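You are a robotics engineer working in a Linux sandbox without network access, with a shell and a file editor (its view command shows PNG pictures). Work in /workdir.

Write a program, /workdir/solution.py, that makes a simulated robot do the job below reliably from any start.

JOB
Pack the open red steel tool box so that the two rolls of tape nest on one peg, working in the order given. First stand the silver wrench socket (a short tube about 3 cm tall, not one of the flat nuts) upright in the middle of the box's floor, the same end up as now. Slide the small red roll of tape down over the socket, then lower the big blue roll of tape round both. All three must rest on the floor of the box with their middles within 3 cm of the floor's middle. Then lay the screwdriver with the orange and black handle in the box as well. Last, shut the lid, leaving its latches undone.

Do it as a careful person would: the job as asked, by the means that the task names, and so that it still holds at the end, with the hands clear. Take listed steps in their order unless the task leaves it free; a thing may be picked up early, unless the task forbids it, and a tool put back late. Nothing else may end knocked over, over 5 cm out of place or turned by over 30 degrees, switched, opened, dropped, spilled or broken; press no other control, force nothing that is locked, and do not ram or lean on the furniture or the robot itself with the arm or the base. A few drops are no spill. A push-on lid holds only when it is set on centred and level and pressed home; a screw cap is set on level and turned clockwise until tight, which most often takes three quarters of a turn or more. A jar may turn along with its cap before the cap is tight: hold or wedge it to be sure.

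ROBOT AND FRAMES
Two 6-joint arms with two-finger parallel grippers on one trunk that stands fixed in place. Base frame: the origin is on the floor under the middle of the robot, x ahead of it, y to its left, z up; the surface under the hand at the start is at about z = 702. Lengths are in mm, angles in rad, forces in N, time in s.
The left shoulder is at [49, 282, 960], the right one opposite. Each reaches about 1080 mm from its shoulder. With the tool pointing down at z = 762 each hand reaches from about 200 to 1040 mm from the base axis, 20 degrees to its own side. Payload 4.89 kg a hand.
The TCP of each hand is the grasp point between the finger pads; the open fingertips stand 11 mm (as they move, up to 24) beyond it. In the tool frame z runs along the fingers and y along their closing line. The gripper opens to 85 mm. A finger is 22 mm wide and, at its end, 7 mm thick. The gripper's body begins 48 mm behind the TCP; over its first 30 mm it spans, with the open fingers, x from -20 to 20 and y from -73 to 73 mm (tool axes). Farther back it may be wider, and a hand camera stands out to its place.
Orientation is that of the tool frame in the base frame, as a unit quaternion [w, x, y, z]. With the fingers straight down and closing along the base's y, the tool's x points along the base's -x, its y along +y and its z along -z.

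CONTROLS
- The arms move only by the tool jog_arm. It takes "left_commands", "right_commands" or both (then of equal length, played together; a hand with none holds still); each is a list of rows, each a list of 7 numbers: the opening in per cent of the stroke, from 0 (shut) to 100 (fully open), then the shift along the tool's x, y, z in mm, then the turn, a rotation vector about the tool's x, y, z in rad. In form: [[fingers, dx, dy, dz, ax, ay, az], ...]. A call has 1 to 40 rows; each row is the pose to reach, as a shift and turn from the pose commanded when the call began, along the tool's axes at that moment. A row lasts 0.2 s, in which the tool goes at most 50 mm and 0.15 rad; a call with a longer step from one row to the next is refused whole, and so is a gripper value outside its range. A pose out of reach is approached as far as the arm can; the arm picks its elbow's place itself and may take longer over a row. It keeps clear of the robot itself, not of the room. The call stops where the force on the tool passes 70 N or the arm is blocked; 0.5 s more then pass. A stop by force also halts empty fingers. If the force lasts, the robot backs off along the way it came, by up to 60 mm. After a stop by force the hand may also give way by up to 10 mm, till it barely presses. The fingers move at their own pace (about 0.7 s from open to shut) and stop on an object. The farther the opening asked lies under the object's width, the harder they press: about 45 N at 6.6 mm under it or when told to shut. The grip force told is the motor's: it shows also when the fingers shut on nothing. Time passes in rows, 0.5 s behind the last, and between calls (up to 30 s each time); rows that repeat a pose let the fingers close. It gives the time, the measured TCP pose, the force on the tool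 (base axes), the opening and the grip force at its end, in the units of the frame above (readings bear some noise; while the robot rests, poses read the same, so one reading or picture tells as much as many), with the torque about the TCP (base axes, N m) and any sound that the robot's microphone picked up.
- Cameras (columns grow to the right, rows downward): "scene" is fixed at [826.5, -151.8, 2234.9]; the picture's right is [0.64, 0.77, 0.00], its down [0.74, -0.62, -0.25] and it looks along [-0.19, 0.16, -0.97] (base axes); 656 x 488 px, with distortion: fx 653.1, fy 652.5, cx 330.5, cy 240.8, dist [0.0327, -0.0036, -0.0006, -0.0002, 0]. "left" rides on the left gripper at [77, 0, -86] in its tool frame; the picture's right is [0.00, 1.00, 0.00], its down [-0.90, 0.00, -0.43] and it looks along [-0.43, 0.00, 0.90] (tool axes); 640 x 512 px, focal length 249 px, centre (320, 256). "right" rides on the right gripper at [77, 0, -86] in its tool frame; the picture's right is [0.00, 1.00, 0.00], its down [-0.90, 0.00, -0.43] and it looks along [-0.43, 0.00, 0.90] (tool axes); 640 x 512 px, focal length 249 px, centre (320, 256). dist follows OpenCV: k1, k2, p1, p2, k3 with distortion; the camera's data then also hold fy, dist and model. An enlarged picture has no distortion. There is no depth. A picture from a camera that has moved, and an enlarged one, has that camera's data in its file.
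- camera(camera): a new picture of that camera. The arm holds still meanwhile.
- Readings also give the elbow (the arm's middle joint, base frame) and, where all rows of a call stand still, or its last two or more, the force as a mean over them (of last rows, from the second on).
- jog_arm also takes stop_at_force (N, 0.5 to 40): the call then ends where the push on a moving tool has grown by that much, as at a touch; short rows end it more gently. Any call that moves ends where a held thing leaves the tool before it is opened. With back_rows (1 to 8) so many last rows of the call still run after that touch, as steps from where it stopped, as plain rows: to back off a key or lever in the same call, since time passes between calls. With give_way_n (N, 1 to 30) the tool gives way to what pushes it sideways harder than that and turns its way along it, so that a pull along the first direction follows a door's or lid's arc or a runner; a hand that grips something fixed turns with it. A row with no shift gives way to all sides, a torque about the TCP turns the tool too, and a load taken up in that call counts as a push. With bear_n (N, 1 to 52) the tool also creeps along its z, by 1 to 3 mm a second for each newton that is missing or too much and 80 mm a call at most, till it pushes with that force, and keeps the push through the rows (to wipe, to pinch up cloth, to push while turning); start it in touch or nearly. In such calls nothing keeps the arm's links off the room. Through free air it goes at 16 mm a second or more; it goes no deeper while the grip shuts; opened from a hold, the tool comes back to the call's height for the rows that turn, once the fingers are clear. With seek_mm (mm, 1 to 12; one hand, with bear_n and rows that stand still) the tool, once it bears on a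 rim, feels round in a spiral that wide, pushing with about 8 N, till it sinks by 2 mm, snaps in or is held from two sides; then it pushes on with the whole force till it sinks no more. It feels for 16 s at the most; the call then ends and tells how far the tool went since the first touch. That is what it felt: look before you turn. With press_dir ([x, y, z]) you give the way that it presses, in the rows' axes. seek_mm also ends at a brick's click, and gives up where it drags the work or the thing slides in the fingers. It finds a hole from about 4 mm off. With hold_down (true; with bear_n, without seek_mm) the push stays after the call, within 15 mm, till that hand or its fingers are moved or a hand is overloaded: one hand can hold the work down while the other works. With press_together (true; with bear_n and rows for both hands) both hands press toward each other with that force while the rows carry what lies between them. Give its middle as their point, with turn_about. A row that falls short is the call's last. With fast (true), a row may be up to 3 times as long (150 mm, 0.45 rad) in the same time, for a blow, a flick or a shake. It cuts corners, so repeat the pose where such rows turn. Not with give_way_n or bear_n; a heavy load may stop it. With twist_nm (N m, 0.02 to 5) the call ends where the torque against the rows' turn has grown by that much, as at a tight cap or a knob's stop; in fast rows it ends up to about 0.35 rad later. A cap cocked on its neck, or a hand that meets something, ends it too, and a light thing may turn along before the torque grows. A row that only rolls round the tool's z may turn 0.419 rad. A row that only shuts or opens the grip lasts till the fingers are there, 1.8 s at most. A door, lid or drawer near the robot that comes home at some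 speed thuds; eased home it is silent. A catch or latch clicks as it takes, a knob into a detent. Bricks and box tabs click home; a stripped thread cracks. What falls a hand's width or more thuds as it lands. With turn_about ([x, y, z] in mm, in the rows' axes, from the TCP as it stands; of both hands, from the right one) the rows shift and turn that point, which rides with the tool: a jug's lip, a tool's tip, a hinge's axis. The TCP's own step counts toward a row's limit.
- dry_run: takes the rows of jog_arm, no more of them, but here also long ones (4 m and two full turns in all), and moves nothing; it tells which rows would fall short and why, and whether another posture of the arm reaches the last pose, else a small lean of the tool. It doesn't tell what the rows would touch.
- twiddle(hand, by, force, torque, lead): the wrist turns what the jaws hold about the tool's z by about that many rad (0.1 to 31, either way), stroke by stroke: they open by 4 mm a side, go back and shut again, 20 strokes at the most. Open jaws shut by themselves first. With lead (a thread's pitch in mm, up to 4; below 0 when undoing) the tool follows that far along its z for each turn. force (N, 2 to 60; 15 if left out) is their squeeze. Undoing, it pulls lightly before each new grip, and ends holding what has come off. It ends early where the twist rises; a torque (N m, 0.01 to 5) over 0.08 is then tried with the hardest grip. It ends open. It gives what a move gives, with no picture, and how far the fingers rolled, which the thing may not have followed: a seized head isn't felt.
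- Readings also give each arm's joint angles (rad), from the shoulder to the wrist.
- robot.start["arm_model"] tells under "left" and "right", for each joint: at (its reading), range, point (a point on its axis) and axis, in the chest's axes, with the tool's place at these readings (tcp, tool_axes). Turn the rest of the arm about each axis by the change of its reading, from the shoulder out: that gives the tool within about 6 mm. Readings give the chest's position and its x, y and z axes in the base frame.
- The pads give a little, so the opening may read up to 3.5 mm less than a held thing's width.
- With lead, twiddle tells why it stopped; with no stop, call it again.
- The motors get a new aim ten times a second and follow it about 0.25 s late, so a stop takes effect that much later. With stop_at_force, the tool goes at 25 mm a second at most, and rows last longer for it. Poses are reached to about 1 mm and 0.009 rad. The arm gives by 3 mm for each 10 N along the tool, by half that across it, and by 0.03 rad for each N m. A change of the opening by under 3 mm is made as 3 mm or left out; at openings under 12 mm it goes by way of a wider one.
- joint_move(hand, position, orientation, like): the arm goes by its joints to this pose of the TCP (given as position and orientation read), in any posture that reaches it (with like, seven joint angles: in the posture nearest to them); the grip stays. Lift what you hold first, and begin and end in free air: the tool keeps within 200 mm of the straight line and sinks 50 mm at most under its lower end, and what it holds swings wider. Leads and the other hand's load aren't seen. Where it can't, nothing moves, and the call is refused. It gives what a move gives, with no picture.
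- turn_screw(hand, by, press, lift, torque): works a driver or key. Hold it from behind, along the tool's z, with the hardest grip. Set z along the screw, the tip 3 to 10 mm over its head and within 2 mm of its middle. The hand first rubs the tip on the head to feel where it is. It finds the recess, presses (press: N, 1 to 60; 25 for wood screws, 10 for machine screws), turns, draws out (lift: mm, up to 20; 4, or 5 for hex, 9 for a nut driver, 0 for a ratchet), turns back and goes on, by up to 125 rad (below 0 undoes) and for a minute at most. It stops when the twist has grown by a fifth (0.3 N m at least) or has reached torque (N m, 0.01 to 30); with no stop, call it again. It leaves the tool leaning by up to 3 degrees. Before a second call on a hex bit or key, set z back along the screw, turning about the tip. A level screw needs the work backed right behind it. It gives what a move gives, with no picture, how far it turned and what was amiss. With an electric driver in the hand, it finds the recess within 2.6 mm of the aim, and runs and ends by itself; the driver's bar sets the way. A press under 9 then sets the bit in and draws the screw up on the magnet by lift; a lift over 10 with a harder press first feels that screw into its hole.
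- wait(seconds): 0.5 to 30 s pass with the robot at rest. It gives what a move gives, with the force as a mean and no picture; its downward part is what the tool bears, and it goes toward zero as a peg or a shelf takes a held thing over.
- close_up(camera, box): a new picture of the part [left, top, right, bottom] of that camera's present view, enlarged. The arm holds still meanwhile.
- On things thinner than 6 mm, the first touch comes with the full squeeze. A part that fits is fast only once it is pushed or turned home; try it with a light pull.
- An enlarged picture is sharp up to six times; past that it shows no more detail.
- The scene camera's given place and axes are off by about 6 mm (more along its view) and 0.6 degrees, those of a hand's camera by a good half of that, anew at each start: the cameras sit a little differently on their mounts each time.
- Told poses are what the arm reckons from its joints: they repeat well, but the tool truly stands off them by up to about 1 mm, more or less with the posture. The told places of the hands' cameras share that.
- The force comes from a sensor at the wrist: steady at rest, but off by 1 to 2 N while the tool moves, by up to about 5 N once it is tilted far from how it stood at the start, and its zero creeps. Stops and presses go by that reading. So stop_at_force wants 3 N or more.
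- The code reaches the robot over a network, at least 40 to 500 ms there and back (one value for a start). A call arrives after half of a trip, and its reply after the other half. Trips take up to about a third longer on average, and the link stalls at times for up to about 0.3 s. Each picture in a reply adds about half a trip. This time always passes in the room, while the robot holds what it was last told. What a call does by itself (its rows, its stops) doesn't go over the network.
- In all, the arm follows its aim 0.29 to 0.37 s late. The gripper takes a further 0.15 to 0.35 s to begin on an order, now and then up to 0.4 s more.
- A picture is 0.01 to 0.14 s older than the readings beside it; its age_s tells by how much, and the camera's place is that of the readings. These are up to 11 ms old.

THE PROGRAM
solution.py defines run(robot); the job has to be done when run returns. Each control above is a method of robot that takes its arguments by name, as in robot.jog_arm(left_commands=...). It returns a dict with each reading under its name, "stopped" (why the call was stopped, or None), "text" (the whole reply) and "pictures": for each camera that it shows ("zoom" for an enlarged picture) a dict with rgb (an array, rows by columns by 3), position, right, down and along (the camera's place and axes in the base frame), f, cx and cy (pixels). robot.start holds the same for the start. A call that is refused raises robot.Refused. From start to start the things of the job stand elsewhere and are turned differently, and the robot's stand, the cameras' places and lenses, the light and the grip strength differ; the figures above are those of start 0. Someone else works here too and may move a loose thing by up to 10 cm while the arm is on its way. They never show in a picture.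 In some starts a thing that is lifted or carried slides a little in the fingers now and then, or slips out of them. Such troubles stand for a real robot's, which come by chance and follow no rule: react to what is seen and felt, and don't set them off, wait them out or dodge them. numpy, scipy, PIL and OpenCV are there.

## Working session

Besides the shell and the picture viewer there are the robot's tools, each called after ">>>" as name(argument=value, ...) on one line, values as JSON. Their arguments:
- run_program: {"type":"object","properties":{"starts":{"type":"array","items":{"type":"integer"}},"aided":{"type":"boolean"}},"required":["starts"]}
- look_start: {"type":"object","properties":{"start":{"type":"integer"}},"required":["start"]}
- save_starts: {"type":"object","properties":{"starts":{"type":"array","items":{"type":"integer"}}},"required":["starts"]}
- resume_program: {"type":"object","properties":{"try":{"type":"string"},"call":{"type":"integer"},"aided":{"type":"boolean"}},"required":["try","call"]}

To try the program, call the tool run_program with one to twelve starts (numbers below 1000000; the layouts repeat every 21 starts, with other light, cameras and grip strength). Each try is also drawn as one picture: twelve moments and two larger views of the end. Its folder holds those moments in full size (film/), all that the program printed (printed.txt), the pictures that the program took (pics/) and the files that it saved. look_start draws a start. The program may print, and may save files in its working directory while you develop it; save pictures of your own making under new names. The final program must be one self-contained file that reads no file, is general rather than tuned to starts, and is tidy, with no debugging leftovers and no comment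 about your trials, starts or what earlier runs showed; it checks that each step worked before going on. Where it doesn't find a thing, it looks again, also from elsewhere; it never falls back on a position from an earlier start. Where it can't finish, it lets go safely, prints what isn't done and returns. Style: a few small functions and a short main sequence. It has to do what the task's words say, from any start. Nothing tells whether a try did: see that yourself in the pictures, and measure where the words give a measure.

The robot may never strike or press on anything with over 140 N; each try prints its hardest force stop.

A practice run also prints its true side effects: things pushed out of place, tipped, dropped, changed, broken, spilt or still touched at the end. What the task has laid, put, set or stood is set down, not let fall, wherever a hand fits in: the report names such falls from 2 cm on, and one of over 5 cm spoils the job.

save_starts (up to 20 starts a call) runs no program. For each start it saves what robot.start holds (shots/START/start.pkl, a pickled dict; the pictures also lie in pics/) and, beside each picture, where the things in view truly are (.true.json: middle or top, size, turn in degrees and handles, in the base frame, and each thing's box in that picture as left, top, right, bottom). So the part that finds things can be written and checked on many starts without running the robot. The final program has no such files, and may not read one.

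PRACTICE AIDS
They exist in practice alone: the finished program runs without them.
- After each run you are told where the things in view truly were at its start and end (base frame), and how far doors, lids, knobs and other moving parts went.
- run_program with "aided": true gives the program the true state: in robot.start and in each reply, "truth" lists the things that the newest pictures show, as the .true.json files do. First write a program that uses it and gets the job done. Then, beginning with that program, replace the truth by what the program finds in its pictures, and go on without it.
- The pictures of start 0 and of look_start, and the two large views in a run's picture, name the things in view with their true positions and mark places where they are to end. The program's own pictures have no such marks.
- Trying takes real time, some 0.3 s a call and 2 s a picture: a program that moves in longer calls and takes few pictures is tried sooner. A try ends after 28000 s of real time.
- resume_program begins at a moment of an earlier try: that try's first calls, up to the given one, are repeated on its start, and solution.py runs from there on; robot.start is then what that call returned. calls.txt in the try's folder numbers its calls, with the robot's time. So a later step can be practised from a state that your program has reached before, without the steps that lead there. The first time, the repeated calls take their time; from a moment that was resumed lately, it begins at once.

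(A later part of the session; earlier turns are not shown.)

View /workdir/dev/a.png

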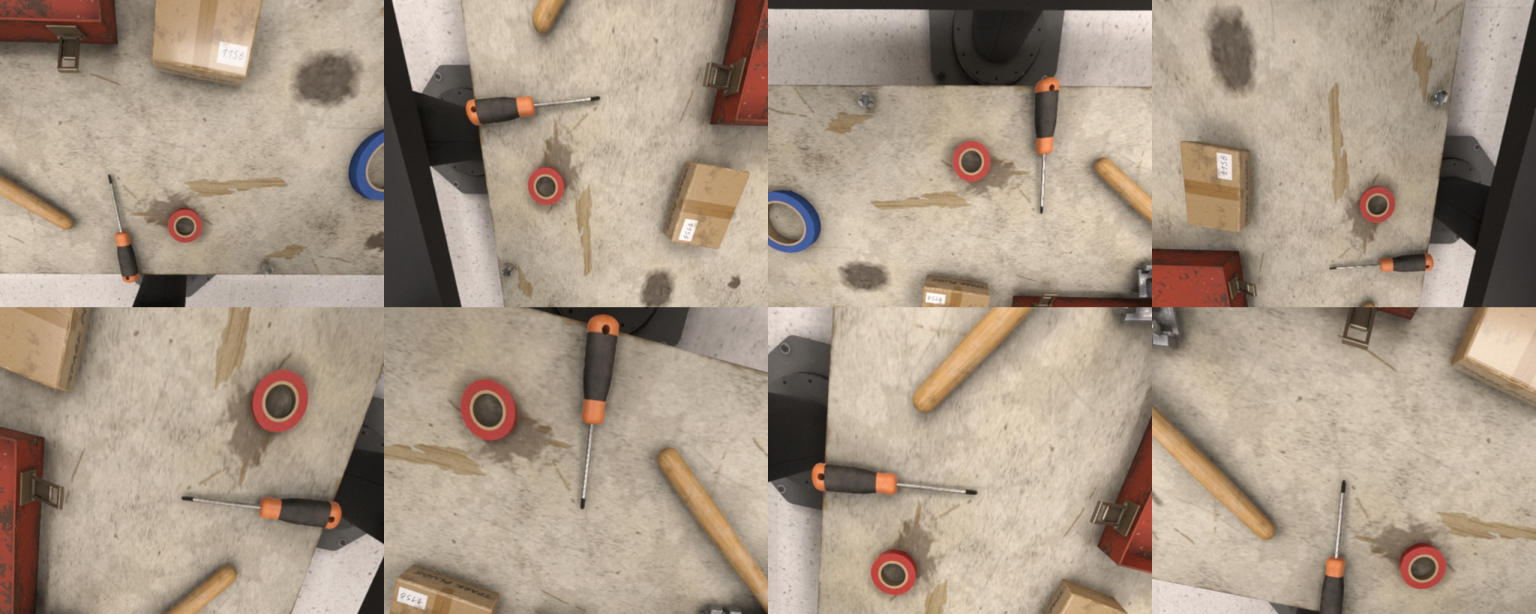

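```bash
cd /workdir/dev && cat mk.sh && wc -l p*.py && cat p0_head.py p1_geom.py
```

```text
cd /workdir/dev; cat p[0-8]_*.py > core.py
   37 p0_head.py
  214 p1_geom.py
  175 p2_plan.py
   88 p4_view.py
  228 p5_find.py
  132 p6_arms.py
  276 p7_job.py
 1150 total
"""Pack the tool box: socket, red tape round it, blue tape round both, screwdriver, lid.

Lengths are in mm and angles in rad.  A hand pose is [x, y, z, yaw, lean_x, lean_y]: the tool
points straight down, is leaned about its own level axes and then turned about the vertical.
"""
from collections import Counter
from contextlib import suppress
from dataclasses import dataclass, replace
from itertools import combinations, product

import cv2
import numpy as np
from scipy import ndimage, optimize
from scipy.spatial.transform import Rotation

UP = np.array([0.0, 0.0, 1.0])
TOOL_DOWN = np.diag([-1.0, 1.0, -1.0])
CAMERA_PLACE = np.array([77.0, 0.0, -86.0])
CAMERA_AXES = np.array([[0, -0.902, -0.432], [1, 0, 0], [0, -0.432, 0.902]])
SIDE = {"left": 1, "right": -1}
OTHER = {"left": "right", "right": "left"}
STROKE, LID_GAP = 85.2, 60
BENCH = 702.0
LOOK_HEIGHT, CARRY_HEIGHT = 385, 180            # of the hand over the bench

BOX_DEPTH, BOX_LENGTH, BOX_RIM, BOX_FLOOR = 240, 382, 76, 3
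HINGE, LID_REACH, LID_SKIRT = 123, 243, 22


class Trouble(Exception):
    """A step that could not be done."""


class Mishap(Trouble):
    """A trouble that is no fault of the way the step was tried."""


# ---------------------------------------------------------------- geometry

def turn(vector):
    """Rotation matrices for rotation vectors of any leading shape."""
    vector = np.asarray(vector, float)
    return Rotation.from_rotvec(vector.reshape(-1, 3)).as_matrix().reshape(vector.shape + (3,))


def heading(angle):
    return np.stack([np.cos(angle), np.sin(angle), np.zeros_like(angle)], -1)


def wrap(angle):
    return (angle + np.pi) % (2 * np.pi) - np.pi


def length(vector):
    return np.linalg.norm(vector, axis=-1)


def apart(one, other):
    """The level distance between places."""
    return length(one[..., :2] - other[..., :2])


def first(items):
    return items[0]


def tool_axes(pose):
    return turn(pose[..., 3:4] * UP) @ turn(pose[..., [4, 5, 3]] * [1, 1, 0]) @ TOOL_DOWN


def as_pose(position, axes):
    _, _, z, w = Rotation.from_matrix(axes @ TOOL_DOWN).as_quat()
    yaw = 2 * np.arctan2(z, w)
    lean = Rotation.from_matrix(turn(-yaw * UP) @ axes @ TOOL_DOWN).as_rotvec()
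    return np.r_[position, yaw, lean[:2]]


def shifted(pose, by):
    return pose + np.r_[by, 0, 0, 0]


def at_height(pose, z):
    return np.where(np.arange(6) == 2, z, pose)


def interpolate(poses, step, turn_step):
    """The poses after the first one, with enough between them to keep each step short."""
    path = []
    for a, b in zip(poses, poses[1:]):
        steps = int(max(length((b - a)[:3]) / step, length((b - a)[3:]) / turn_step)) + 1
        path.extend(np.linspace(a, b, steps + 1)[1:])


def slab(origin, axes, *spans):
    """A cuboid as (middle, axes, half size), from its span along each of the axes."""
    spans = np.array(spans, float)
    return origin + axes @ spans.mean(1), axes, np.ptp(spans, axis=1) / 2


def slab_distance(points, slabs):
    distance = np.inf
    for middle, axes, half in slabs:
        over = np.abs((points - middle) @ axes) - half
        distance = np.minimum(distance, length(np.maximum(over, 0)) + np.minimum(over.max(-1), 0))
    return distance


@dataclass
class Box:
    """The tool box; its x points from the middle to the hinge, its y along the hinge."""
    middle: np.ndarray
    yaw: float
    opening: float

    @property
    def axes(self):
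        return turn(self.yaw * UP)

    def point(self, local):
        return self.middle + np.asarray(local) @ self.axes.T

    def local(self, points):
        return (points[..., :3] - self.middle) @ self.axes

    def holds(self, point):
        """Whether the point is over the box's floor."""
        x, y, _ = abs(self.local(point))
        return x < BOX_DEPTH / 2 and y < BOX_LENGTH / 2

    def lid(self, opening):
        """The hinge and the lid's axes: when it is shut, they are those of the box."""
        return self.point([HINGE, 0, BOX_RIM]), self.axes @ turn([0, opening, 0])

    def slabs(self, hemmed_in=False):
        """Walls, latches and lid; hemmed in, also whatever may stand close round the box."""
        x, y = BOX_DEPTH / 2, BOX_LENGTH / 2
        spans = []
        for s in (-1, 1):
            spans += [((s * (x - 2), s * x), (-y, y), (0, BOX_RIM)),
                      ((-x, x), (s * (y - 2), s * y), (0, BOX_RIM)),
                      ((-x - 46, -x), (s * 126, s * 154), (40, 68))]
            if hemmed_in:
                spans += [((s * (x + 10), s * (x + 150)), (-y, y), (0, 135)),
                          ((-x, x), (s * (y + 10), s * (y + 150)), (0, 135))]
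        lid = self.lid(self.opening)
        return [*(slab(self.middle, self.axes, *span) for span in spans),
                slab(*lid, (-LID_REACH - 8, 0), (-y, y), (0, LID_SKIRT)),
                slab(*lid, (-130, -116), (-65, 65), (0, 55))]


# ---------------------------------------------------------------- the robot's body

BEAM = slab(np.zeros(3), np.eye(3), (-140, 160), (-560, 560), (700, 800))


def arm_base(hand):
    return np.array([60.0, 420.0 * SIDE[hand], 960.0])


def fingertip(gap):
    """How far the fingertips stand beyond the TCP at this opening."""
    return np.sqrt(57 ** 2 - (gap / 2 - 6) ** 2) - 33


def gripper_balls(gap):
    """Balls (x, y, z, radius) in the tool's frame that cover the hand and its camera."""
    y, z = gap / 2, fingertip(gap)
    knuckle, shoulder = np.array([0, y + 19, z - 49, 14]), [0, 54 + 0.14 * gap, -64 - gap / 4, 14]
    finger = [[7, y + 4, z - 4, 4], [-7, y + 4, z - 4, 4], [4, y + 7, z - 14, 7],
              [-4, y + 7, z - 14, 7], [0, y + 7, z - 28, 10], [0, y + 6, z - 48, 19],
              *np.linspace(knuckle, shoulder, 3), [0, 20, -80, 28]]
    body = [[0, 0, depth, 41] for depth in (-130, -170, -210, -242, -270)]
    fittings = [[-42, 0, -98, 24], [81, 0, -97, 20], [55, 0, -110, 10]]
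    return np.vstack([finger, np.multiply(finger, [1, -1, 1, 1]), body, fittings])


def wrist_place(hand, poses):
    """Where the wrist is at these poses, and the bearing of the arm's plane."""
    wrist = poses[..., :3] - 242 * tool_axes(poses)[..., 2]
    x, y, _ = np.moveaxis(wrist - arm_base(hand), -1, 0)
    return wrist, np.arctan2(y, x) + SIDE[hand] * np.arcsin(np.minimum(134 / np.hypot(x, y), 1))


def arm_balls(hand, poses):
    """Middles and radii of balls that cover the arm, and whether it reaches the poses."""
    base, axes = arm_base(hand), tool_axes(poses)
    wrist, bearing = wrist_place(hand, poses)
    out, across = heading(bearing), heading(bearing + np.pi / 2)
    link = np.cross(axes[..., 2], across)
    bend = length(link)
    link = link / bend[..., None]
    inward = -SIDE[hand] * across
    corner = wrist - 100 * link
    ahead, up = ((corner - base) * out).sum(-1), (corner - base)[..., 2]
    span = np.hypot(ahead, up)
    cosine = np.clip((425 ** 2 + span ** 2 - 392 ** 2) / (2 * 425 * span), -1, 1)
    rise = (np.arctan2(up, ahead) + np.arccos(cosine))[..., None]
    elbow = base + 425 * (np.cos(rise) * out + np.sin(rise) * UP)
    reached = ((span > 230) & (span < 806) & (ahead > 60) & (bend > 0.4)
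               & ((link * axes[..., 0]).sum(-1) < np.cos(0.25)))
    links = [(corner - 22 * link, wrist - 45 * link, 3, 43),
             (corner - 45 * inward, corner - 145 * inward, 3, 46),
             (corner - 127 * inward, elbow, 10, 48),
             (base + 138 * inward, elbow + 138 * inward, 6, 68)]
    middles = np.concatenate([np.linspace(a, b, n, axis=-2) for a, b, n, _ in links], -2)
    return middles, np.concatenate([[radius] * n for _, _, n, radius in links]), reached


def carried(poses, balls):
    """Where balls that ride on the tool are at these poses."""
    return poses[..., None, :3] + balls[:, :3] @ np.swapaxes(tool_axes(poses), -1, -2)


def body_balls(hand, poses, balls):
    """Middles and radii of the tool's balls and the arm's, and whether the poses are reached."""
    arm, radii, reached = arm_balls(hand, poses)
    reached &= (arm[..., 2] - radii).min(-1) > BENCH + 95
    return np.concatenate([carried(poses, balls), arm], -2), np.r_[balls[:, 3], radii], reached


def unwound(hand, pose):
    """The same pose, with the yaw that the wrist reaches without passing its end stop."""
    bearing = wrist_place(hand, pose)[1]
    return np.r_[pose[:3], bearing + wrap(pose[3] - bearing), pose[4:]]


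def parking(hand):
    return np.array([440.0, 680.0 * SIDE[hand], 1200.0, 0, 0, 0])


def vantage(hand, place):
    """The pose from which the hand looks at the place: right above it, if it reaches there."""
    base = arm_base(hand)
    far = apart(place, base)
    xy = base[:2] + (place[:2] - base[:2]) * np.clip(far, 330, 810) / far
    pose = np.r_[xy, BENCH + LOOK_HEIGHT, 0, 0, 0]
    return np.r_[pose[:3], wrist_place(hand, pose)[1], 0, 0]


def clearance(hand, poses, balls, slabs, margin=30):
    """The least room between the arm and the slabs or the parked arm; -inf out of reach."""
    middles, radii, reached = body_balls(hand, poses, balls)
    room = slab_distance(middles, [BEAM, *slabs])
    parked = body_balls(OTHER[hand], parking(OTHER[hand]), gripper_balls(STROKE))
    for middle, radius in zip(*parked[:2]):
        if radius > 40:
            room = np.minimum(room, length(middles - middle) - radius - margin)
    return np.where(reached, (room - radii).min(-1), -np.inf)
```

```bash
cd /workdir/dev && cat p2_plan.py p4_view.py
```

```text
# ---------------------------------------------------------------- the things and how to hold them

@dataclass(frozen=True)
class Thing:
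    """A thing stands at a spot [x, y, z of its foot, yaw] and is gripped across its y."""
    name: str
    radius: float
    height: float
    width: float            # between the pads
    opening: float          # of the fingers on their way in
    grip_height: float      # of the gripped point
    grip_depth: float       # from that point to the fingertips
    seen_at: float          # the height at which its looks are matched
    extent: float           # the radius of what is matched
    grip_offset: float = 0  # of the gripped point from the middle
    core: tuple = ()        # inner and outer radius of a roll's card core

    def balls(self, spots):
        """Middles and radii of balls that cover the thing at these spots."""
        along = np.linspace(-34, 152, 11) if self is DRIVER else np.zeros(1)
        middles = spots[..., None, :3] + along[:, None] * heading(spots[..., 3:])
        return middles + self.height / 2 * UP, np.where(along < 40, self.radius, 5)


SOCKET = Thing("socket", 11.5, 28, 22, 46, 17, 10, 14, 24)
LYING_SOCKET = replace(SOCKET, height=22, grip_height=11, grip_depth=7)
RED_TAPE = Thing("red tape", 31, 19, 62, 82, 11, 7, 19, 26, core=(17.2, 20.4))
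BLUE_TAPE = Thing("blue tape", 56, 25, 18, 40, 19, 6, 25, 46, grip_offset=47, core=(38, 41))
DRIVER = Thing("screwdriver", 17, 31, 32, 52, 16, 12, 22, 60)
THINGS = SOCKET, RED_TAPE, BLUE_TAPE, DRIVER


@dataclass
class Move:
    """One hand takes a thing from a spot to a target, by these two poses."""
    thing: Thing
    hand: str
    spot: np.ndarray
    target: np.ndarray
    grip: np.ndarray
    release: np.ndarray


def grip_poses(thing, spots, lean, flip):
    """The hand's poses that hold the thing at these spots."""
    yaw = spots[..., 3:]
    poses = np.concatenate([spots[..., :3], yaw + flip, 0 * yaw, 0 * yaw + lean], -1)
    corner = abs(np.sin(lean)) * (4 if thing.grip_offset else 11)
    poses[..., :3] += thing.grip_offset * heading(yaw[..., 0] + np.pi / 2)
    poses[..., :3] += (thing.grip_height + corner) * UP
    poses[..., :3] -= (fingertip(thing.width) - thing.grip_depth) * tool_axes(poses)[..., 2]
    return poses


def any_way_round(position, count=24):
    yaws = np.linspace(-np.pi, np.pi, count, endpoint=False)
    return np.column_stack([np.tile(position[:3], (count, 1)), yaws])


def driver_targets(box, ring):
    """The spots on the box's floor where the screwdriver lies farthest from walls and rolls."""
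    spots = np.array([[*box.point([x, side * y, BOX_FLOOR]), box.yaw + yaw] for x, y, side, yaw
                      in product(range(-70, 71, 10), (100, 110, 120), (-1, 1), np.arange(36) / 5.73)])
    middles, radii = DRIVER.balls(spots)
    to_wall = ([BOX_DEPTH / 2, BOX_LENGTH / 2] - abs(box.local(middles)[..., :2])).min(-1) - 2
    room = (np.minimum(to_wall, apart(middles, ring) - BLUE_TAPE.radius) - radii).min(-1)
    return spots[np.argsort(-room)[:40]]


def level_ways(thing, spot, targets, cost=0):
    """Ways (cost, spots, grips, targets, releases) to move the thing without tipping it."""
    spots = spot[None] if thing in (DRIVER, LYING_SOCKET) else any_way_round(spot)
    for lean, flip in product(sorted(np.linspace(-0.6, 0.6, 13), key=abs), (0, np.pi)):
        yield (cost + abs(lean) * (40 if thing is BLUE_TAPE else 15),
               spots, grip_poses(thing, spots, lean, flip),
               targets, grip_poses(thing, targets, lean, flip))


def tipping_ways(spot, lying, targets):
    """Ways to tip the socket by a quarter turn; a lying one comes up with the end at its yaw.

    The pads reach as far over it as their corners can while they stay off the bench.
    """
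    def poses(spots, lean, other_lean, other_middle):
        poses = np.column_stack([spots, 0 * spots[:, 3], 0 * spots[:, 3] + lean])
        height, other_height = 2.5 + 11 * abs(np.sin([lean, other_lean]))
        poses[:, :3] += (other_height - other_middle) * np.sign(lean) * heading(spots[:, 3])
        poses[:, :3] += height * UP - fingertip(SOCKET.width) * tool_axes(poses)[..., 2]
        return poses

    now, then = (10.5, 14) if lying else (14, 10.5)
    for before, after, flip in ((0.96, -0.61, 0), (-0.61, 0.96, np.pi)):
        spots = spot[None] + [0, 0, 0, flip] if lying else any_way_round(spot)
        yield (0, spots, poses(spots, before, after, then),
               targets, poses(targets, after, before, now))


def merit(hand, poses, balls, slabs, clutter):
    """How good it is to come straight down to the poses; -inf where the arm cannot.

    Room counts most while it is scarce, and a wrist near its middle is a little better.
    """
    shaft = np.linspace(poses, at_height(poses, BENCH + CARRY_HEIGHT), 3)
    room = clearance(hand, shaft, balls, slabs).min(0)
    room = np.where(room > -4, np.minimum(room, clutter.room(poses, balls)), -np.inf)
    roll = abs(wrap(poses[..., 3] - wrist_place(hand, poses)[1]))
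    return np.minimum(room, 10) + 0.15 * np.minimum(room, 30) - 0.4 * roll


def distrust(hand, poses, failed):
    """The cost of poses that are like those at which this hand or the other has failed."""
    return sum((apart(poses, pose) < 60) * (5 * (hand == which)
               + 15 * (apart(poses, pose) < 15) * (abs(np.sin(poses[:, 3] - pose[3])) < 0.35))
               for which, pose in failed)


def best_move(thing, ways, source, goal, failed):
    """The best of the ways for either hand; source and goal are each (slabs, clutter)."""
    balls, best, move = gripper_balls(thing.opening), -np.inf, None
    for (cost, spots, grips, targets, releases), hand in product(ways, SIDE):
        if best > 29 - cost:
            break
        take = merit(hand, grips, balls, *source) - distrust(hand, grips, failed)
        give = merit(hand, releases, balls, *goal) - distrust(hand, releases, failed)
        i, j = take.argmax(), give.argmax()
        if take[i] + give[j] - cost > best:
            best = take[i] + give[j] - cost
            move = Move(thing, hand, spots[i], targets[j], grips[i], releases[j])
    if move is None:
        raise Trouble(f"no hand can move the {thing.name} as it must")
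    return move


def lid_path(box, edge, slant, lead, flip):
    """Hand poses that come from above, straddle the lid's edge and all but shut it.

    The fingers come at the point edge from the side slant (0 is the front), and at first
    leaned by lead toward the lid's outside.  Once the lid has tipped onto the lower pad,
    its edge stays on one spot of it, so that the box is not dragged.
    """
    inward, poses = heading(slant), []
    last = np.arcsin(19 / -edge[0])
    for share in np.linspace(0, 1, 25):
        hinge, axes = box.lid(box.opening + share * (last - box.opening))
        lean = lead + share * (0.7 - lead)
        along = inward * np.cos(lean) - UP * np.sin(lean)
        across = inward * np.sin(lean) + UP * np.cos(lean)
        point = (edge + along * np.interp(share, [0, 0.3, 0.9, 1], [21, 6, 6, -2.4])
                 + across * np.interp(share, [0, 0.3], [11, LID_GAP / 2]))
        tool = np.column_stack([np.cross(across, along), across, along]) @ turn(flip * UP)
        poses.append(as_pose(hinge + axes @ point, axes @ tool))
    before = shifted(poses[0], -65 * tool_axes(poses[0])[:, 2])
    return np.array([at_height(before, max(before[2], BENCH + LOOK_HEIGHT)), before, *poses])


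def plan_lid(box, clutter):
    """The hand, its poses and the way out from under the edge that shut the lid best."""
    holds = [((-LID_REACH, y, 0), 0.0, 0) for y in (0, -50, 50)]
    holds += [((-205, -side * BOX_LENGTH / 2, 0), side * slant, 8)
              for side, slant in product((-1, 1), (1.0, np.pi / 2))]
    balls, plans = gripper_balls(LID_GAP), []
    for hand, (edge, slant, cost), lead, flip in product(SIDE, holds, (0, -0.2, -0.4), (0, np.pi)):
        poses = lid_path(box, np.array(edge), slant, lead, flip)
        way_out = -18 * box.axes @ heading(slant) - 8 * UP
        room = min(clearance(hand, poses, balls, []).min(),
                   clearance(hand, poses[:2], balls, box.slabs()).min() + 10)
        beside = clutter.room(shifted(poses[-1], way_out), balls[balls[:, 2] < -20])
        if room > 5:
            score = min(room, 20) + min(beside, 40) - cost - 10 * abs(lead)
            plans.append((score, hand, poses, way_out))
    if not plans:
        raise Trouble("no hand reaches the lid")
    return max(plans, key=first)[1:]


# ---------------------------------------------------------------- pictures

@dataclass(eq=False)
class View:
    """A picture with its camera; the columns of axes are its right, down and along."""
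    rgb: np.ndarray
    position: np.ndarray
    axes: np.ndarray
    lens: np.ndarray
    radial: tuple = (0, 0)

    @classmethod
    def of(cls, picture):
        axes = np.column_stack([picture[key] for key in ("right", "down", "along")])
        lens = [picture["f"], picture.get("fy", picture["f"]), picture["cx"], picture["cy"]]
        return cls(picture["rgb"], np.array(picture["position"]), axes, np.array(lens),
                   tuple(picture.get("dist", (0, 0))[:2]))

    def corrected(self, mount):
        """The view from a camera that is shifted and turned on its mount."""
        return replace(self, position=self.position + self.axes @ mount[:3],
                       axes=self.axes @ turn(mount[3:6]))

    def project(self, points):
        local = (points - self.position) @ self.axes
        flat = local[..., :2] / np.maximum(local[..., 2:], 1e-3)
        square = np.minimum((flat ** 2).sum(-1, keepdims=True), 2)
        flat = flat * (1 + self.radial[0] * square + self.radial[1] * square ** 2)
        return flat * self.lens[:2] + self.lens[2:] - 0.5

    def ground(self, pixels, z):
        """The points at the height z that these pixels show."""
        flat = (pixels + 0.5 - self.lens[2:]) / self.lens[:2]
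        flat = flat / (1 + self.radial[0] * (flat ** 2).sum(-1, keepdims=True))
        rays = flat @ self.axes[:, :2].T + self.axes[:, 2]
        return self.position + rays * (z - self.position[2]) / rays[..., 2:]

    def sample(self, points, image=None):
        """The image's values at points (at least two leading axes); NaN outside the picture."""
        image = np.float32(self.rgb if image is None else image)
        pixels = np.float32(self.project(points))
        values = cv2.remap(image, pixels.reshape(-1, pixels.shape[-2], 2), None, cv2.INTER_LINEAR,
                           borderValue=[np.nan] * 4)
        return values.reshape(pixels.shape[:-1] + image.shape[2:])


def level_grid(middle, reach, cell):
    """Points of a level square round the middle, indexed by x and then by y."""
    steps = cell * np.arange(-round(reach / cell), round(reach / cell) + 1)
    return middle + np.stack(np.meshgrid(steps, steps, [0], indexing="ij"), -1)[:, :, 0]


def bench_marks(view):
    """Places and descriptors of the marks on the bench, found as it looks from above."""
    middle = view.ground(np.array(view.rgb.shape[1::-1]) / 2, BENCH)
    cell = 0.8 * length(middle - view.position) / view.lens[0]
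    grid = level_grid(middle, 300 * cell, cell)
    grey = view.sample(grid).mean(-1)
    seen = np.uint8(ndimage.binary_erosion(np.isfinite(grey), iterations=8))
    grey = cv2.createCLAHE(3).apply(np.uint8(np.nan_to_num(grey, nan=128)))
    marks, descriptors = cv2.SIFT_create(2500, contrastThreshold=0.02).detectAndCompute(grey, seen)
    places = [grid[0, 0] + cell * np.array([v - 0.25, u - 0.25, 0]) for u, v in (m.pt for m in marks)]
    return np.array(places), descriptors


def mount_error(views):
    """The camera's shift and turn on its mount that make the views agree about the bench."""
    pairs = []
    for (one, (a, looks_a)), (two, (b, looks_b)) in combinations(
            [(view, bench_marks(view)) for view in views], 2):
        if min(len(a), len(b)) > 2:
            best = [(m.queryIdx, m.trainIdx)
                    for m, n in cv2.BFMatcher().knnMatch(looks_a, looks_b, 2)
                    if m.distance < 0.8 * n.distance and length(a[m.queryIdx] - b[m.trainIdx]) < 35]
            i, j = np.array(best, int).reshape(-1, 2).T
            pairs.append((one, one.project(a[i]), two, two.project(b[j])))
    mount, spread = np.zeros(6), np.array([3, 3, 5, 0.006, 0.006, 0.006])

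    def misfit(mount):
        gaps = [one.corrected(mount).ground(p, BENCH) - two.corrected(mount).ground(q, BENCH)
                for one, p, two, q in pairs]
        return np.concatenate([mount / spread, *(gap[:, :2].ravel() for gap in gaps)])

    for scale in (4, 1.5, 0.7):
        mount = optimize.least_squares(misfit, mount, loss="cauchy", f_scale=scale, x_scale=spread).x
    return mount
```

```bash
cd /workdir/dev && cat p5_find.py
```

```text
# ---------------------------------------------------------------- finding things

def blur(image, sigma):
    return cv2.GaussianBlur(image, (0, 0), sigma)


def shades(rgb):
    """Measures of colour whose differences hardly depend on the light."""
    r, g, b = np.moveaxis(np.log(np.float32(rgb) + 8), -1, 0)
    return {"red": r - g, "blue": b - r, "orange": np.minimum(r - g, g - b), "light": r + g}


def standing_out(view, views, grid, floor):
    """Where (0 to 1) the view shows something else than the others see on the floor behind."""
    behind = view.ground(view.project(grid), floor)
    own, gaps = np.log(view.sample(behind) + 8), []
    for other in views:
        if other is not view:
            gap = own - np.log(other.sample(behind) + 8)
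            coded = np.uint8(np.clip(128 + 200 * np.nan_to_num(gap[::4, ::4]), 0, 255))
            light = cv2.resize(cv2.medianBlur(coded, 19), gap.shape[1::-1]) / 200 - 0.64
            gaps.append(np.nan_to_num(blur(length(gap - light), 1), nan=1))
    return np.minimum(np.sort(gaps, 0)[1] / 0.2, 1) + 0 * own[..., 0]


def from_above(views, thing, grid):
    """Maps of the shades that tell the thing; the socket, a mirror, looks odd in every view."""
    if thing is SOCKET:
        floor = grid[0, 0, 2] - thing.seen_at
        stack = np.ma.masked_invalid([standing_out(view, views, grid, floor) for view in views])
        return {"odd": stack.mean(0).filled(1)}
    return shades(np.ma.masked_invalid([view.sample(grid) for view in views]).mean(0).filled(100))


def pattern(thing, x, y, cell):
    """What the thing shows from above: (shade, one region, another, their usual contrast)."""
    def band(value, low, high):
        return np.clip(np.minimum(value - low, high - value) / cell + 0.5, 0, 1)

    radius, sector = np.hypot(x, y), np.floor(np.arctan2(y, x) * 4 / np.pi) % 8
    if thing is SOCKET:
        disc, ring = band(radius, -1, 10.5), band(radius, 17, 23)
        return [("odd", disc, ring * (sector == k), 0.8) for k in range(8)]
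    if thing is DRIVER:
        black, tests = band(x, -33, 28) * band(y, -13, 13), []
        for low, high, half in ((-49, -33, 15), (28, 51, 12)):
            orange = band(x, low, high) * band(y, -half, half)
            round_it = band(x, low - 6, high + 6) * band(y, -half - 6, half + 6) - orange
            tests += [("orange", orange, round_it, 0.3), ("light", orange, black, 1.5),
                      ("red", orange, black, 0.5)]
        return tests
    inner, outer = thing.core
    core, tape = band(radius, inner, outer), band(radius, outer, outer + 4)
    quarters = [sector // 2 == k for k in range(4)]
    return [("light", core, tape, 0.5),
            *((thing.name.split()[0], tape * part, core * part, 0.6) for part in quarters)]


def best_match(views, thing, middle, reach, cell, yaws, but=()):
    """How well (about 1 at best) and at which spot near the middle the views show the thing."""
    grid = level_grid(middle + thing.seen_at * UP, reach + 1.5 * thing.extent, cell)
    maps = from_above(views, thing, grid)
    wanted = np.all([apart(grid, middle) <= reach, *(apart(grid, place) > 20 for place in but)], 0)
    matches = []
    for yaw in yaws:
        x, y, _ = np.moveaxis(level_grid(0, thing.extent, cell) @ turn(yaw * UP), -1, 0)
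        tests = [cv2.filter2D(maps[shade], -1, one / one.sum() - other / other.sum()) / usual
                 for shade, one, other, usual in pattern(thing, x, y, cell)]
        score = wanted * np.exp(np.log(np.maximum(tests, 0.05)).mean(0))
        at = np.unravel_index(score.argmax(), score.shape)
        matches.append((float(score[at]), np.r_[grid[at][:2], middle[2], yaw]))
    return max(matches, key=first)


def find(views, thing, middle, reach, rises=(0,), but=()):
    """The score and the spot of the thing: first roughly, then finely in place and height."""
    turns = np.radians(np.arange(0, 360, 10) if thing is DRIVER else [0])
    cell = 3 if thing is DRIVER else 1.5
    score, spot = max((best_match(views, thing, middle[:3] + rise * UP, reach, cell, turns, but)
                       for rise in rises), key=first)
    if thing is SOCKET:
        return best_match(views, thing, spot[:3], 4, 1, turns)
    for step in (6, 2, 1):
        turns = spot[3] + np.radians([0, -0.7 * step, 0.7 * step] if thing is DRIVER else [0])
        score, spot = max((best_match(views, thing, spot[:3] + rise * UP, 6, 0.5, turns)
                           for rise in ((0, -step, step) if len(rises) > 1 else (0,))), key=first)
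    return score, spot


def still_there(view, thing, spot):
    """Whether a single close view shows the thing at its spot; the socket shows by its edges."""
    if thing is not SOCKET:
        score, seen = find([view], thing, spot, 25)
        return score > 0.4 and apart(seen, spot) < (12 if thing is DRIVER else 5)
    grid = level_grid(spot[:3] + 16 * UP, 40, 0.7)
    tone = np.log(np.nan_to_num(view.sample(grid).mean(-1)) + 8)
    edges = abs(blur(tone, 1) - blur(tone, 3))
    return edges[apart(grid, spot) < 11].mean() > 0.03


def socket_stance(views, spot, sure=1.1):
    """Whether the socket is upright, inverted or lying, and where a lying one's mouth points.

    Upright it shows a ring of edges round a plain middle, inverted a thin circle round the
    drive's square; lying, its slots run along it, and its groove and its foot run across.
    """
    offsets = level_grid(0, 16, 0.5)[..., :2]

    def slopes(height):
        grid = level_grid(spot[:3] + height * UP, 21, 0.5)
        tones = [np.log(np.nan_to_num(view.sample(grid).mean(-1)) + 20) for view in views]
        return np.array([np.dstack(np.gradient(blur(tone, 1))) for tone in tones])

    def mean(image, region):
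        return cv2.filter2D(np.float32(image), -1, region / region.sum())[32:-32, 32:-32]

    def ring(slope, inner, outer):
        edges, radius = np.median(length(slope), 0) + 1e-4, length(offsets)
        quarters = [(offsets * signs >= 0).all(-1) for signs in product((-1, 1), repeat=2)]
        return np.array([mean(edges, (radius >= inner) & (radius < outer) & q) for q in quarters])

    def lying(yaw):
        along, across = heading(np.array([yaw, yaw + np.pi / 2]))[:, :2]
        u, v = offsets @ along, abs(offsets @ across)
        crosswise = (abs(low @ along) - abs(low @ across)).mean(0)
        lines = ((abs(u + 3.2) < 0.8) | (abs(u + 13.5) < 1)) & (v < 6)
        slots = (abs(u - 6) < 7) & (v < 11)
        return (2 * mean(crosswise, lines) - 3 * mean(crosswise, slots)).max()

    low, top = slopes(19), slopes(SOCKET.height)
    beside = np.maximum(ring(top, 7, 8), ring(top, 11, 15)).mean(0)
    scores = {"upright": 0.7 * (ring(low, 7, 10.5).min(0) / ring(low, 0, 6).mean(0)).max(),
              "inverted": (ring(top, 8.7, 9.9).min(0) / beside).max(), "lying": sure}
    return max(scores, key=scores.get), max(np.radians(np.arange(0, 360, 4)), key=lying)


def agreement(views, grid):
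    """How alike (1 at best) the fine marks are that the views show at the grid's points."""
    tones = [np.log(view.sample(grid).mean(-1) + 8) for view in views]
    marks = [blur(tone, 0.8) - blur(tone, 2) for tone in tones]
    alike = [2 * blur(a * b, 3) / (blur(a * a + b * b, 3) + 1e-6)
             for a, b in combinations(marks, 2)]
    return np.sort(np.nan_to_num(alike), 0)[-3:].mean(0)


def relief(views, grid):
    """The height over the bench of what lies at the grid's points; NaN where it is not plain."""
    rises = np.arange(0, 150, 3)
    alike = np.array([agreement(views, grid + rise * UP) for rise in rises])
    return np.where(alike.max(0) > 0.55, rises[alike.argmax(0)], np.nan)


class Clutter:
    """What stands round a spot, as the distance to anything higher than each of some levels."""
    LEVEL = 8

    def __init__(self, views, spot, thing=None, reach=150):
        self.spot, self.cell = spot, reach / 120
        self.grid = level_grid(np.r_[spot[:2], BENCH], reach, self.cell)
        heights = np.nan_to_num(relief(views, self.grid), nan=35)
        if thing:
            middles, radii = thing.balls(spot)
            outside = (apart(self.grid[..., None, :], middles) - radii).min(-1)
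            low = heights < spot[2] - BENCH + thing.height + 10
            heights[outside < np.where(low, 12, 4)] = 0
        heights = ndimage.median_filter(heights, 7)
        distance = ndimage.distance_transform_edt
        self.distances = np.dstack([
            self.cell * (distance(heights <= level) - distance(heights > level))
            if heights.max() > level else np.full(heights.shape, 99)
            for level in np.arange(self.LEVEL, 160, self.LEVEL)])

    def room(self, poses, balls):
        """The least level room between the tool's balls and the clutter."""
        feet = carried(poses, balls) - 0.8 * balls[:, 3:] * UP
        cells = (feet - self.grid[0, 0]) / [self.cell, self.cell, self.LEVEL]
        cells[..., 2] = np.maximum(cells[..., 2] - 1, 0)
        rooms = ndimage.map_coordinates(self.distances, np.moveaxis(cells, -1, 0), order=0, cval=99)
        return (rooms - balls[:, 3]).min(-1) + 4

    def free_places(self):
        """Places near the middle, those with the most room round them first."""
        places, rooms = (table[48:-48:24, 48:-48:24] for table in (self.grid, self.distances))
        order = np.argsort(-np.minimum(rooms[..., 0], 90), axis=None, kind="stable")
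        return places.reshape(-1, 3)[order]


def fit_box(views, box, sigma, swing=False):
    """The score and the box whose outline, with its lid, best encloses the red in the views."""
    reds = [np.clip(shades(view.rgb)["red"], 0.1, 0.55) for view in views]
    edges = [red - blur(red, sigma) for red in reds]
    ends = (-BOX_LENGTH / 2, BOX_LENGTH / 2)
    body = np.array([*product((-BOX_DEPTH / 2, BOX_DEPTH / 2), ends, (0, BOX_RIM))])
    lid = np.array([*product((-LID_REACH, 0), ends, (0, LID_SKIRT))])

    def moved(by):
        return Box(box.middle + [*by[:2], 0], box.yaw + by[2] / 200,
                   box.opening + (by[3] / 200 if swing else 0))

    def misfit(by):
        tried, total = moved(by), 0
        hinge, axes = tried.lid(tried.opening)
        for view, edge in zip(views, edges):
            inside = np.zeros(edge.shape, np.uint8)
            for corners in (tried.point(body), hinge + lid @ axes.T):
                pixels = np.int32(16 * np.clip(view.project(corners), -2e4, 2e4))
                cv2.fillConvexPoly(inside, cv2.convexHull(pixels), 1, shift=4)
            total -= np.vdot(inside, edge)
        return total / sigma / len(views)

    simplex = 2 * sigma * np.eye(4 + swing, 3 + swing, -1)
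    fit = optimize.minimize(misfit, simplex[0], method="Nelder-Mead",
                            options=dict(initial_simplex=simplex, xatol=0.2, fatol=np.inf))
    return -fit.fun, moved(fit.x)


def find_box(views):
    """The score and the box at the first view's largest patch of red, turned as it fits best."""
    labels = ndimage.label(blur(shades(views[0].rgb)["red"], 3) > 0.5)[0]
    patch = labels == 1 + np.bincount(labels.ravel(), minlength=2)[1:].argmax()
    if patch.sum() < 3000:
        return 0, None
    middle = views[0].ground(np.argwhere(patch).mean(0)[::-1], BENCH + BOX_RIM) - BOX_RIM * UP
    fits = [fit_box(views, Box(middle - 50 * heading(yaw), yaw, 1.7), 15)
            for yaw in np.arange(8) * np.pi / 4]
    return fit_box(views, max(fits, key=first)[1], 4, swing=True)
```

```bash
cd /workdir/dev && cat p6_arms.py
```

```text
# ---------------------------------------------------------------- moving and looking

class Arms:
    """The robot's two hands with their cameras: one works while the other is parked."""

    def __init__(self, robot):
        self.robot, self.reading = robot, robot.start
        self.hand, self.box, self.load = "left", None, None
        self.asked = dict.fromkeys(SIDE, STROKE)
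        self.mounts = {}

    def pose(self):
        w, *xyz = self.reading[self.hand + "_orientation"]
        axes = Rotation.from_quat([*xyz, w]).as_matrix()
        return unwound(self.hand, as_pose(self.reading[self.hand + "_position"], axes))

    def gap(self):
        return self.reading[self.hand + "_finger_gap"]

    def jog(self, shifts, turns, **options):
        grip = np.full(len(shifts), 100 * self.asked[self.hand] / STROKE)
        rows = np.column_stack([grip, shifts, turns]).tolist()
        try:
            self.reading = self.robot.jog_arm(**{self.hand + "_commands": rows}, **options)
        except self.robot.Refused as refusal:
            raise Trouble(f"a move was refused: {refusal}") from refusal
        if "left the tool" in (self.reading["stopped"] or ""):
            self.load = None
            raise Mishap("a thing slipped out of the fingers")
        return self.reading["stopped"]

    def follow(self, poses, step=45, **options):
        """Go straight from pose to pose; with stop_at_force, only until something is met."""
        path = interpolate([self.pose(), *(unwound(self.hand, pose) for pose in poses)], step, 0.14)
        for part in np.array_split([*path, path[-1]], 1 + len(path) // 38):
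            here = self.pose()
            axes = tool_axes(here)
            turns = Rotation.from_matrix(axes.T @ tool_axes(part)).as_rotvec()
            stopped = self.jog((part - here)[:, :3] @ axes, turns, **options)
            if stopped and not options:
                raise Trouble(stopped)
            if stopped:
                return

    def feel(self, pose, step=5, force=8):
        """Go gently toward the pose; how far short of it the hand was stopped."""
        self.follow([pose], step, stop_at_force=force)
        return length((self.pose() - pose)[:3])

    def set_gap(self, gap):
        self.asked[self.hand] = float(np.clip(gap, 0, STROKE))
        self.jog(np.zeros((3, 3)), np.zeros((3, 3)))
        return self.gap()

    def rise(self, height=CARRY_HEIGHT, step=30):
        if self.pose()[2] < BENCH + height - 5:
            self.follow([at_height(self.pose(), BENCH + height)], step)

    def travel(self, goal):
        """Go to a pose above the clutter: straight, round the box's lid or over it."""
        self.rise()
        start, goal = self.pose(), unwound(self.hand, goal)
        top = max(BENCH + LOOK_HEIGHT, start[2], goal[2])
        routes, slabs = [[], [at_height(start, goal[2])], [at_height(goal, start[2])]], []
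        if self.box:
            slabs = self.box.slabs()
            for x, y in ((-150, 0), *product((0, 150), (-330, 330))):
                beside = self.box.point([x, y, CARRY_HEIGHT])
                routes.append([unwound(self.hand, np.r_[beside, goal[3:]])])
        routes.append([at_height(start, top), at_height(goal, top)])
        balls = gripper_balls(self.gap())
        balls = balls if self.load is None else np.vstack([balls, self.load])
        paths = [interpolate([start, *route, goal], 30, 0.2) for route in routes]
        rooms = [clearance(self.hand, path, balls, slabs, margin=0).min() for path in paths]
        if max(rooms) < -5:
            raise Trouble(f"the {self.hand} hand finds no free way")
        self.follow([*routes[np.argmax(np.array(rooms) >= min(25, max(rooms) - 2))], goal])

    def park(self):
        if length(self.pose() - parking(self.hand)) > 5:
            self.travel(parking(self.hand))

    def use(self, hand):
        if hand != self.hand:
            self.park()
            self.hand = hand

    def picture(self, box=None):
        """The view of the working hand's camera, or of a part of it enlarged."""
        if box is None:
            picture = self.robot.camera(camera=self.hand)["pictures"][self.hand]
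        else:
            picture = self.robot.close_up(camera=self.hand, box=box)["pictures"]["zoom"]
        return View.of(picture).corrected(self.mounts.get(self.hand, np.zeros(6)))

    def close_up(self, middle, radius):
        """A view that a circle on the bench fills."""
        pose, view = self.pose(), View.of(self.robot.start["pictures"][self.hand])
        axes = tool_axes(pose)
        view = replace(view, position=pose[:3] + axes @ CAMERA_PLACE, axes=axes @ CAMERA_AXES)
        circle = np.r_[middle[:2], BENCH] + radius * heading(np.arange(12) * np.pi / 6)
        pixels, size = view.project(circle), np.array(view.rgb.shape[1::-1])
        corners = np.clip(pixels.min(0), 0, size - 40), np.clip(pixels.max(0), 40, size)
        return self.picture(np.concatenate(corners).astype(int).tolist())

    def overview(self):
        self.park()
        return View.of(self.robot.camera(camera="scene")["pictures"]["scene"])

    def look(self, middle, *radii, hand=None):
        """Turn a hand round above the place; for each radius, four views from all sides."""
        self.use(hand or min(SIDE, key=lambda side: apart(vantage(side, middle), middle)
                             + 30 * (side != self.hand)))
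        self.rise()
        self.set_gap(STROKE)
        pose, views = vantage(self.hand, middle), []
        way = 1 if self.pose()[3] < pose[3] else -1
        for yaw in way * np.radians([-135, -45, 45, 135]):
            self.travel(pose + [0, 0, 0, yaw, 0, 0])
            views.append([self.close_up(middle, radius) for radius in radii])
        return list(zip(*views))

    def calibrate(self, hand):
        """Find how the hand's camera sits, from turned, shifted and leaned views of the bench."""
        middle = np.array([480.0, -80.0, BENCH])
        views = [*self.look(middle, 260, hand=hand)[0]]
        for shift in ([90, 110, 20, 0, 0.25, 0], [-40, -110, 20, 0, 0, 0.25]):
            self.travel(vantage(hand, middle) + shift)
            views.append(self.close_up(middle, 260))
        self.mounts[hand] = mount_error(views)
```

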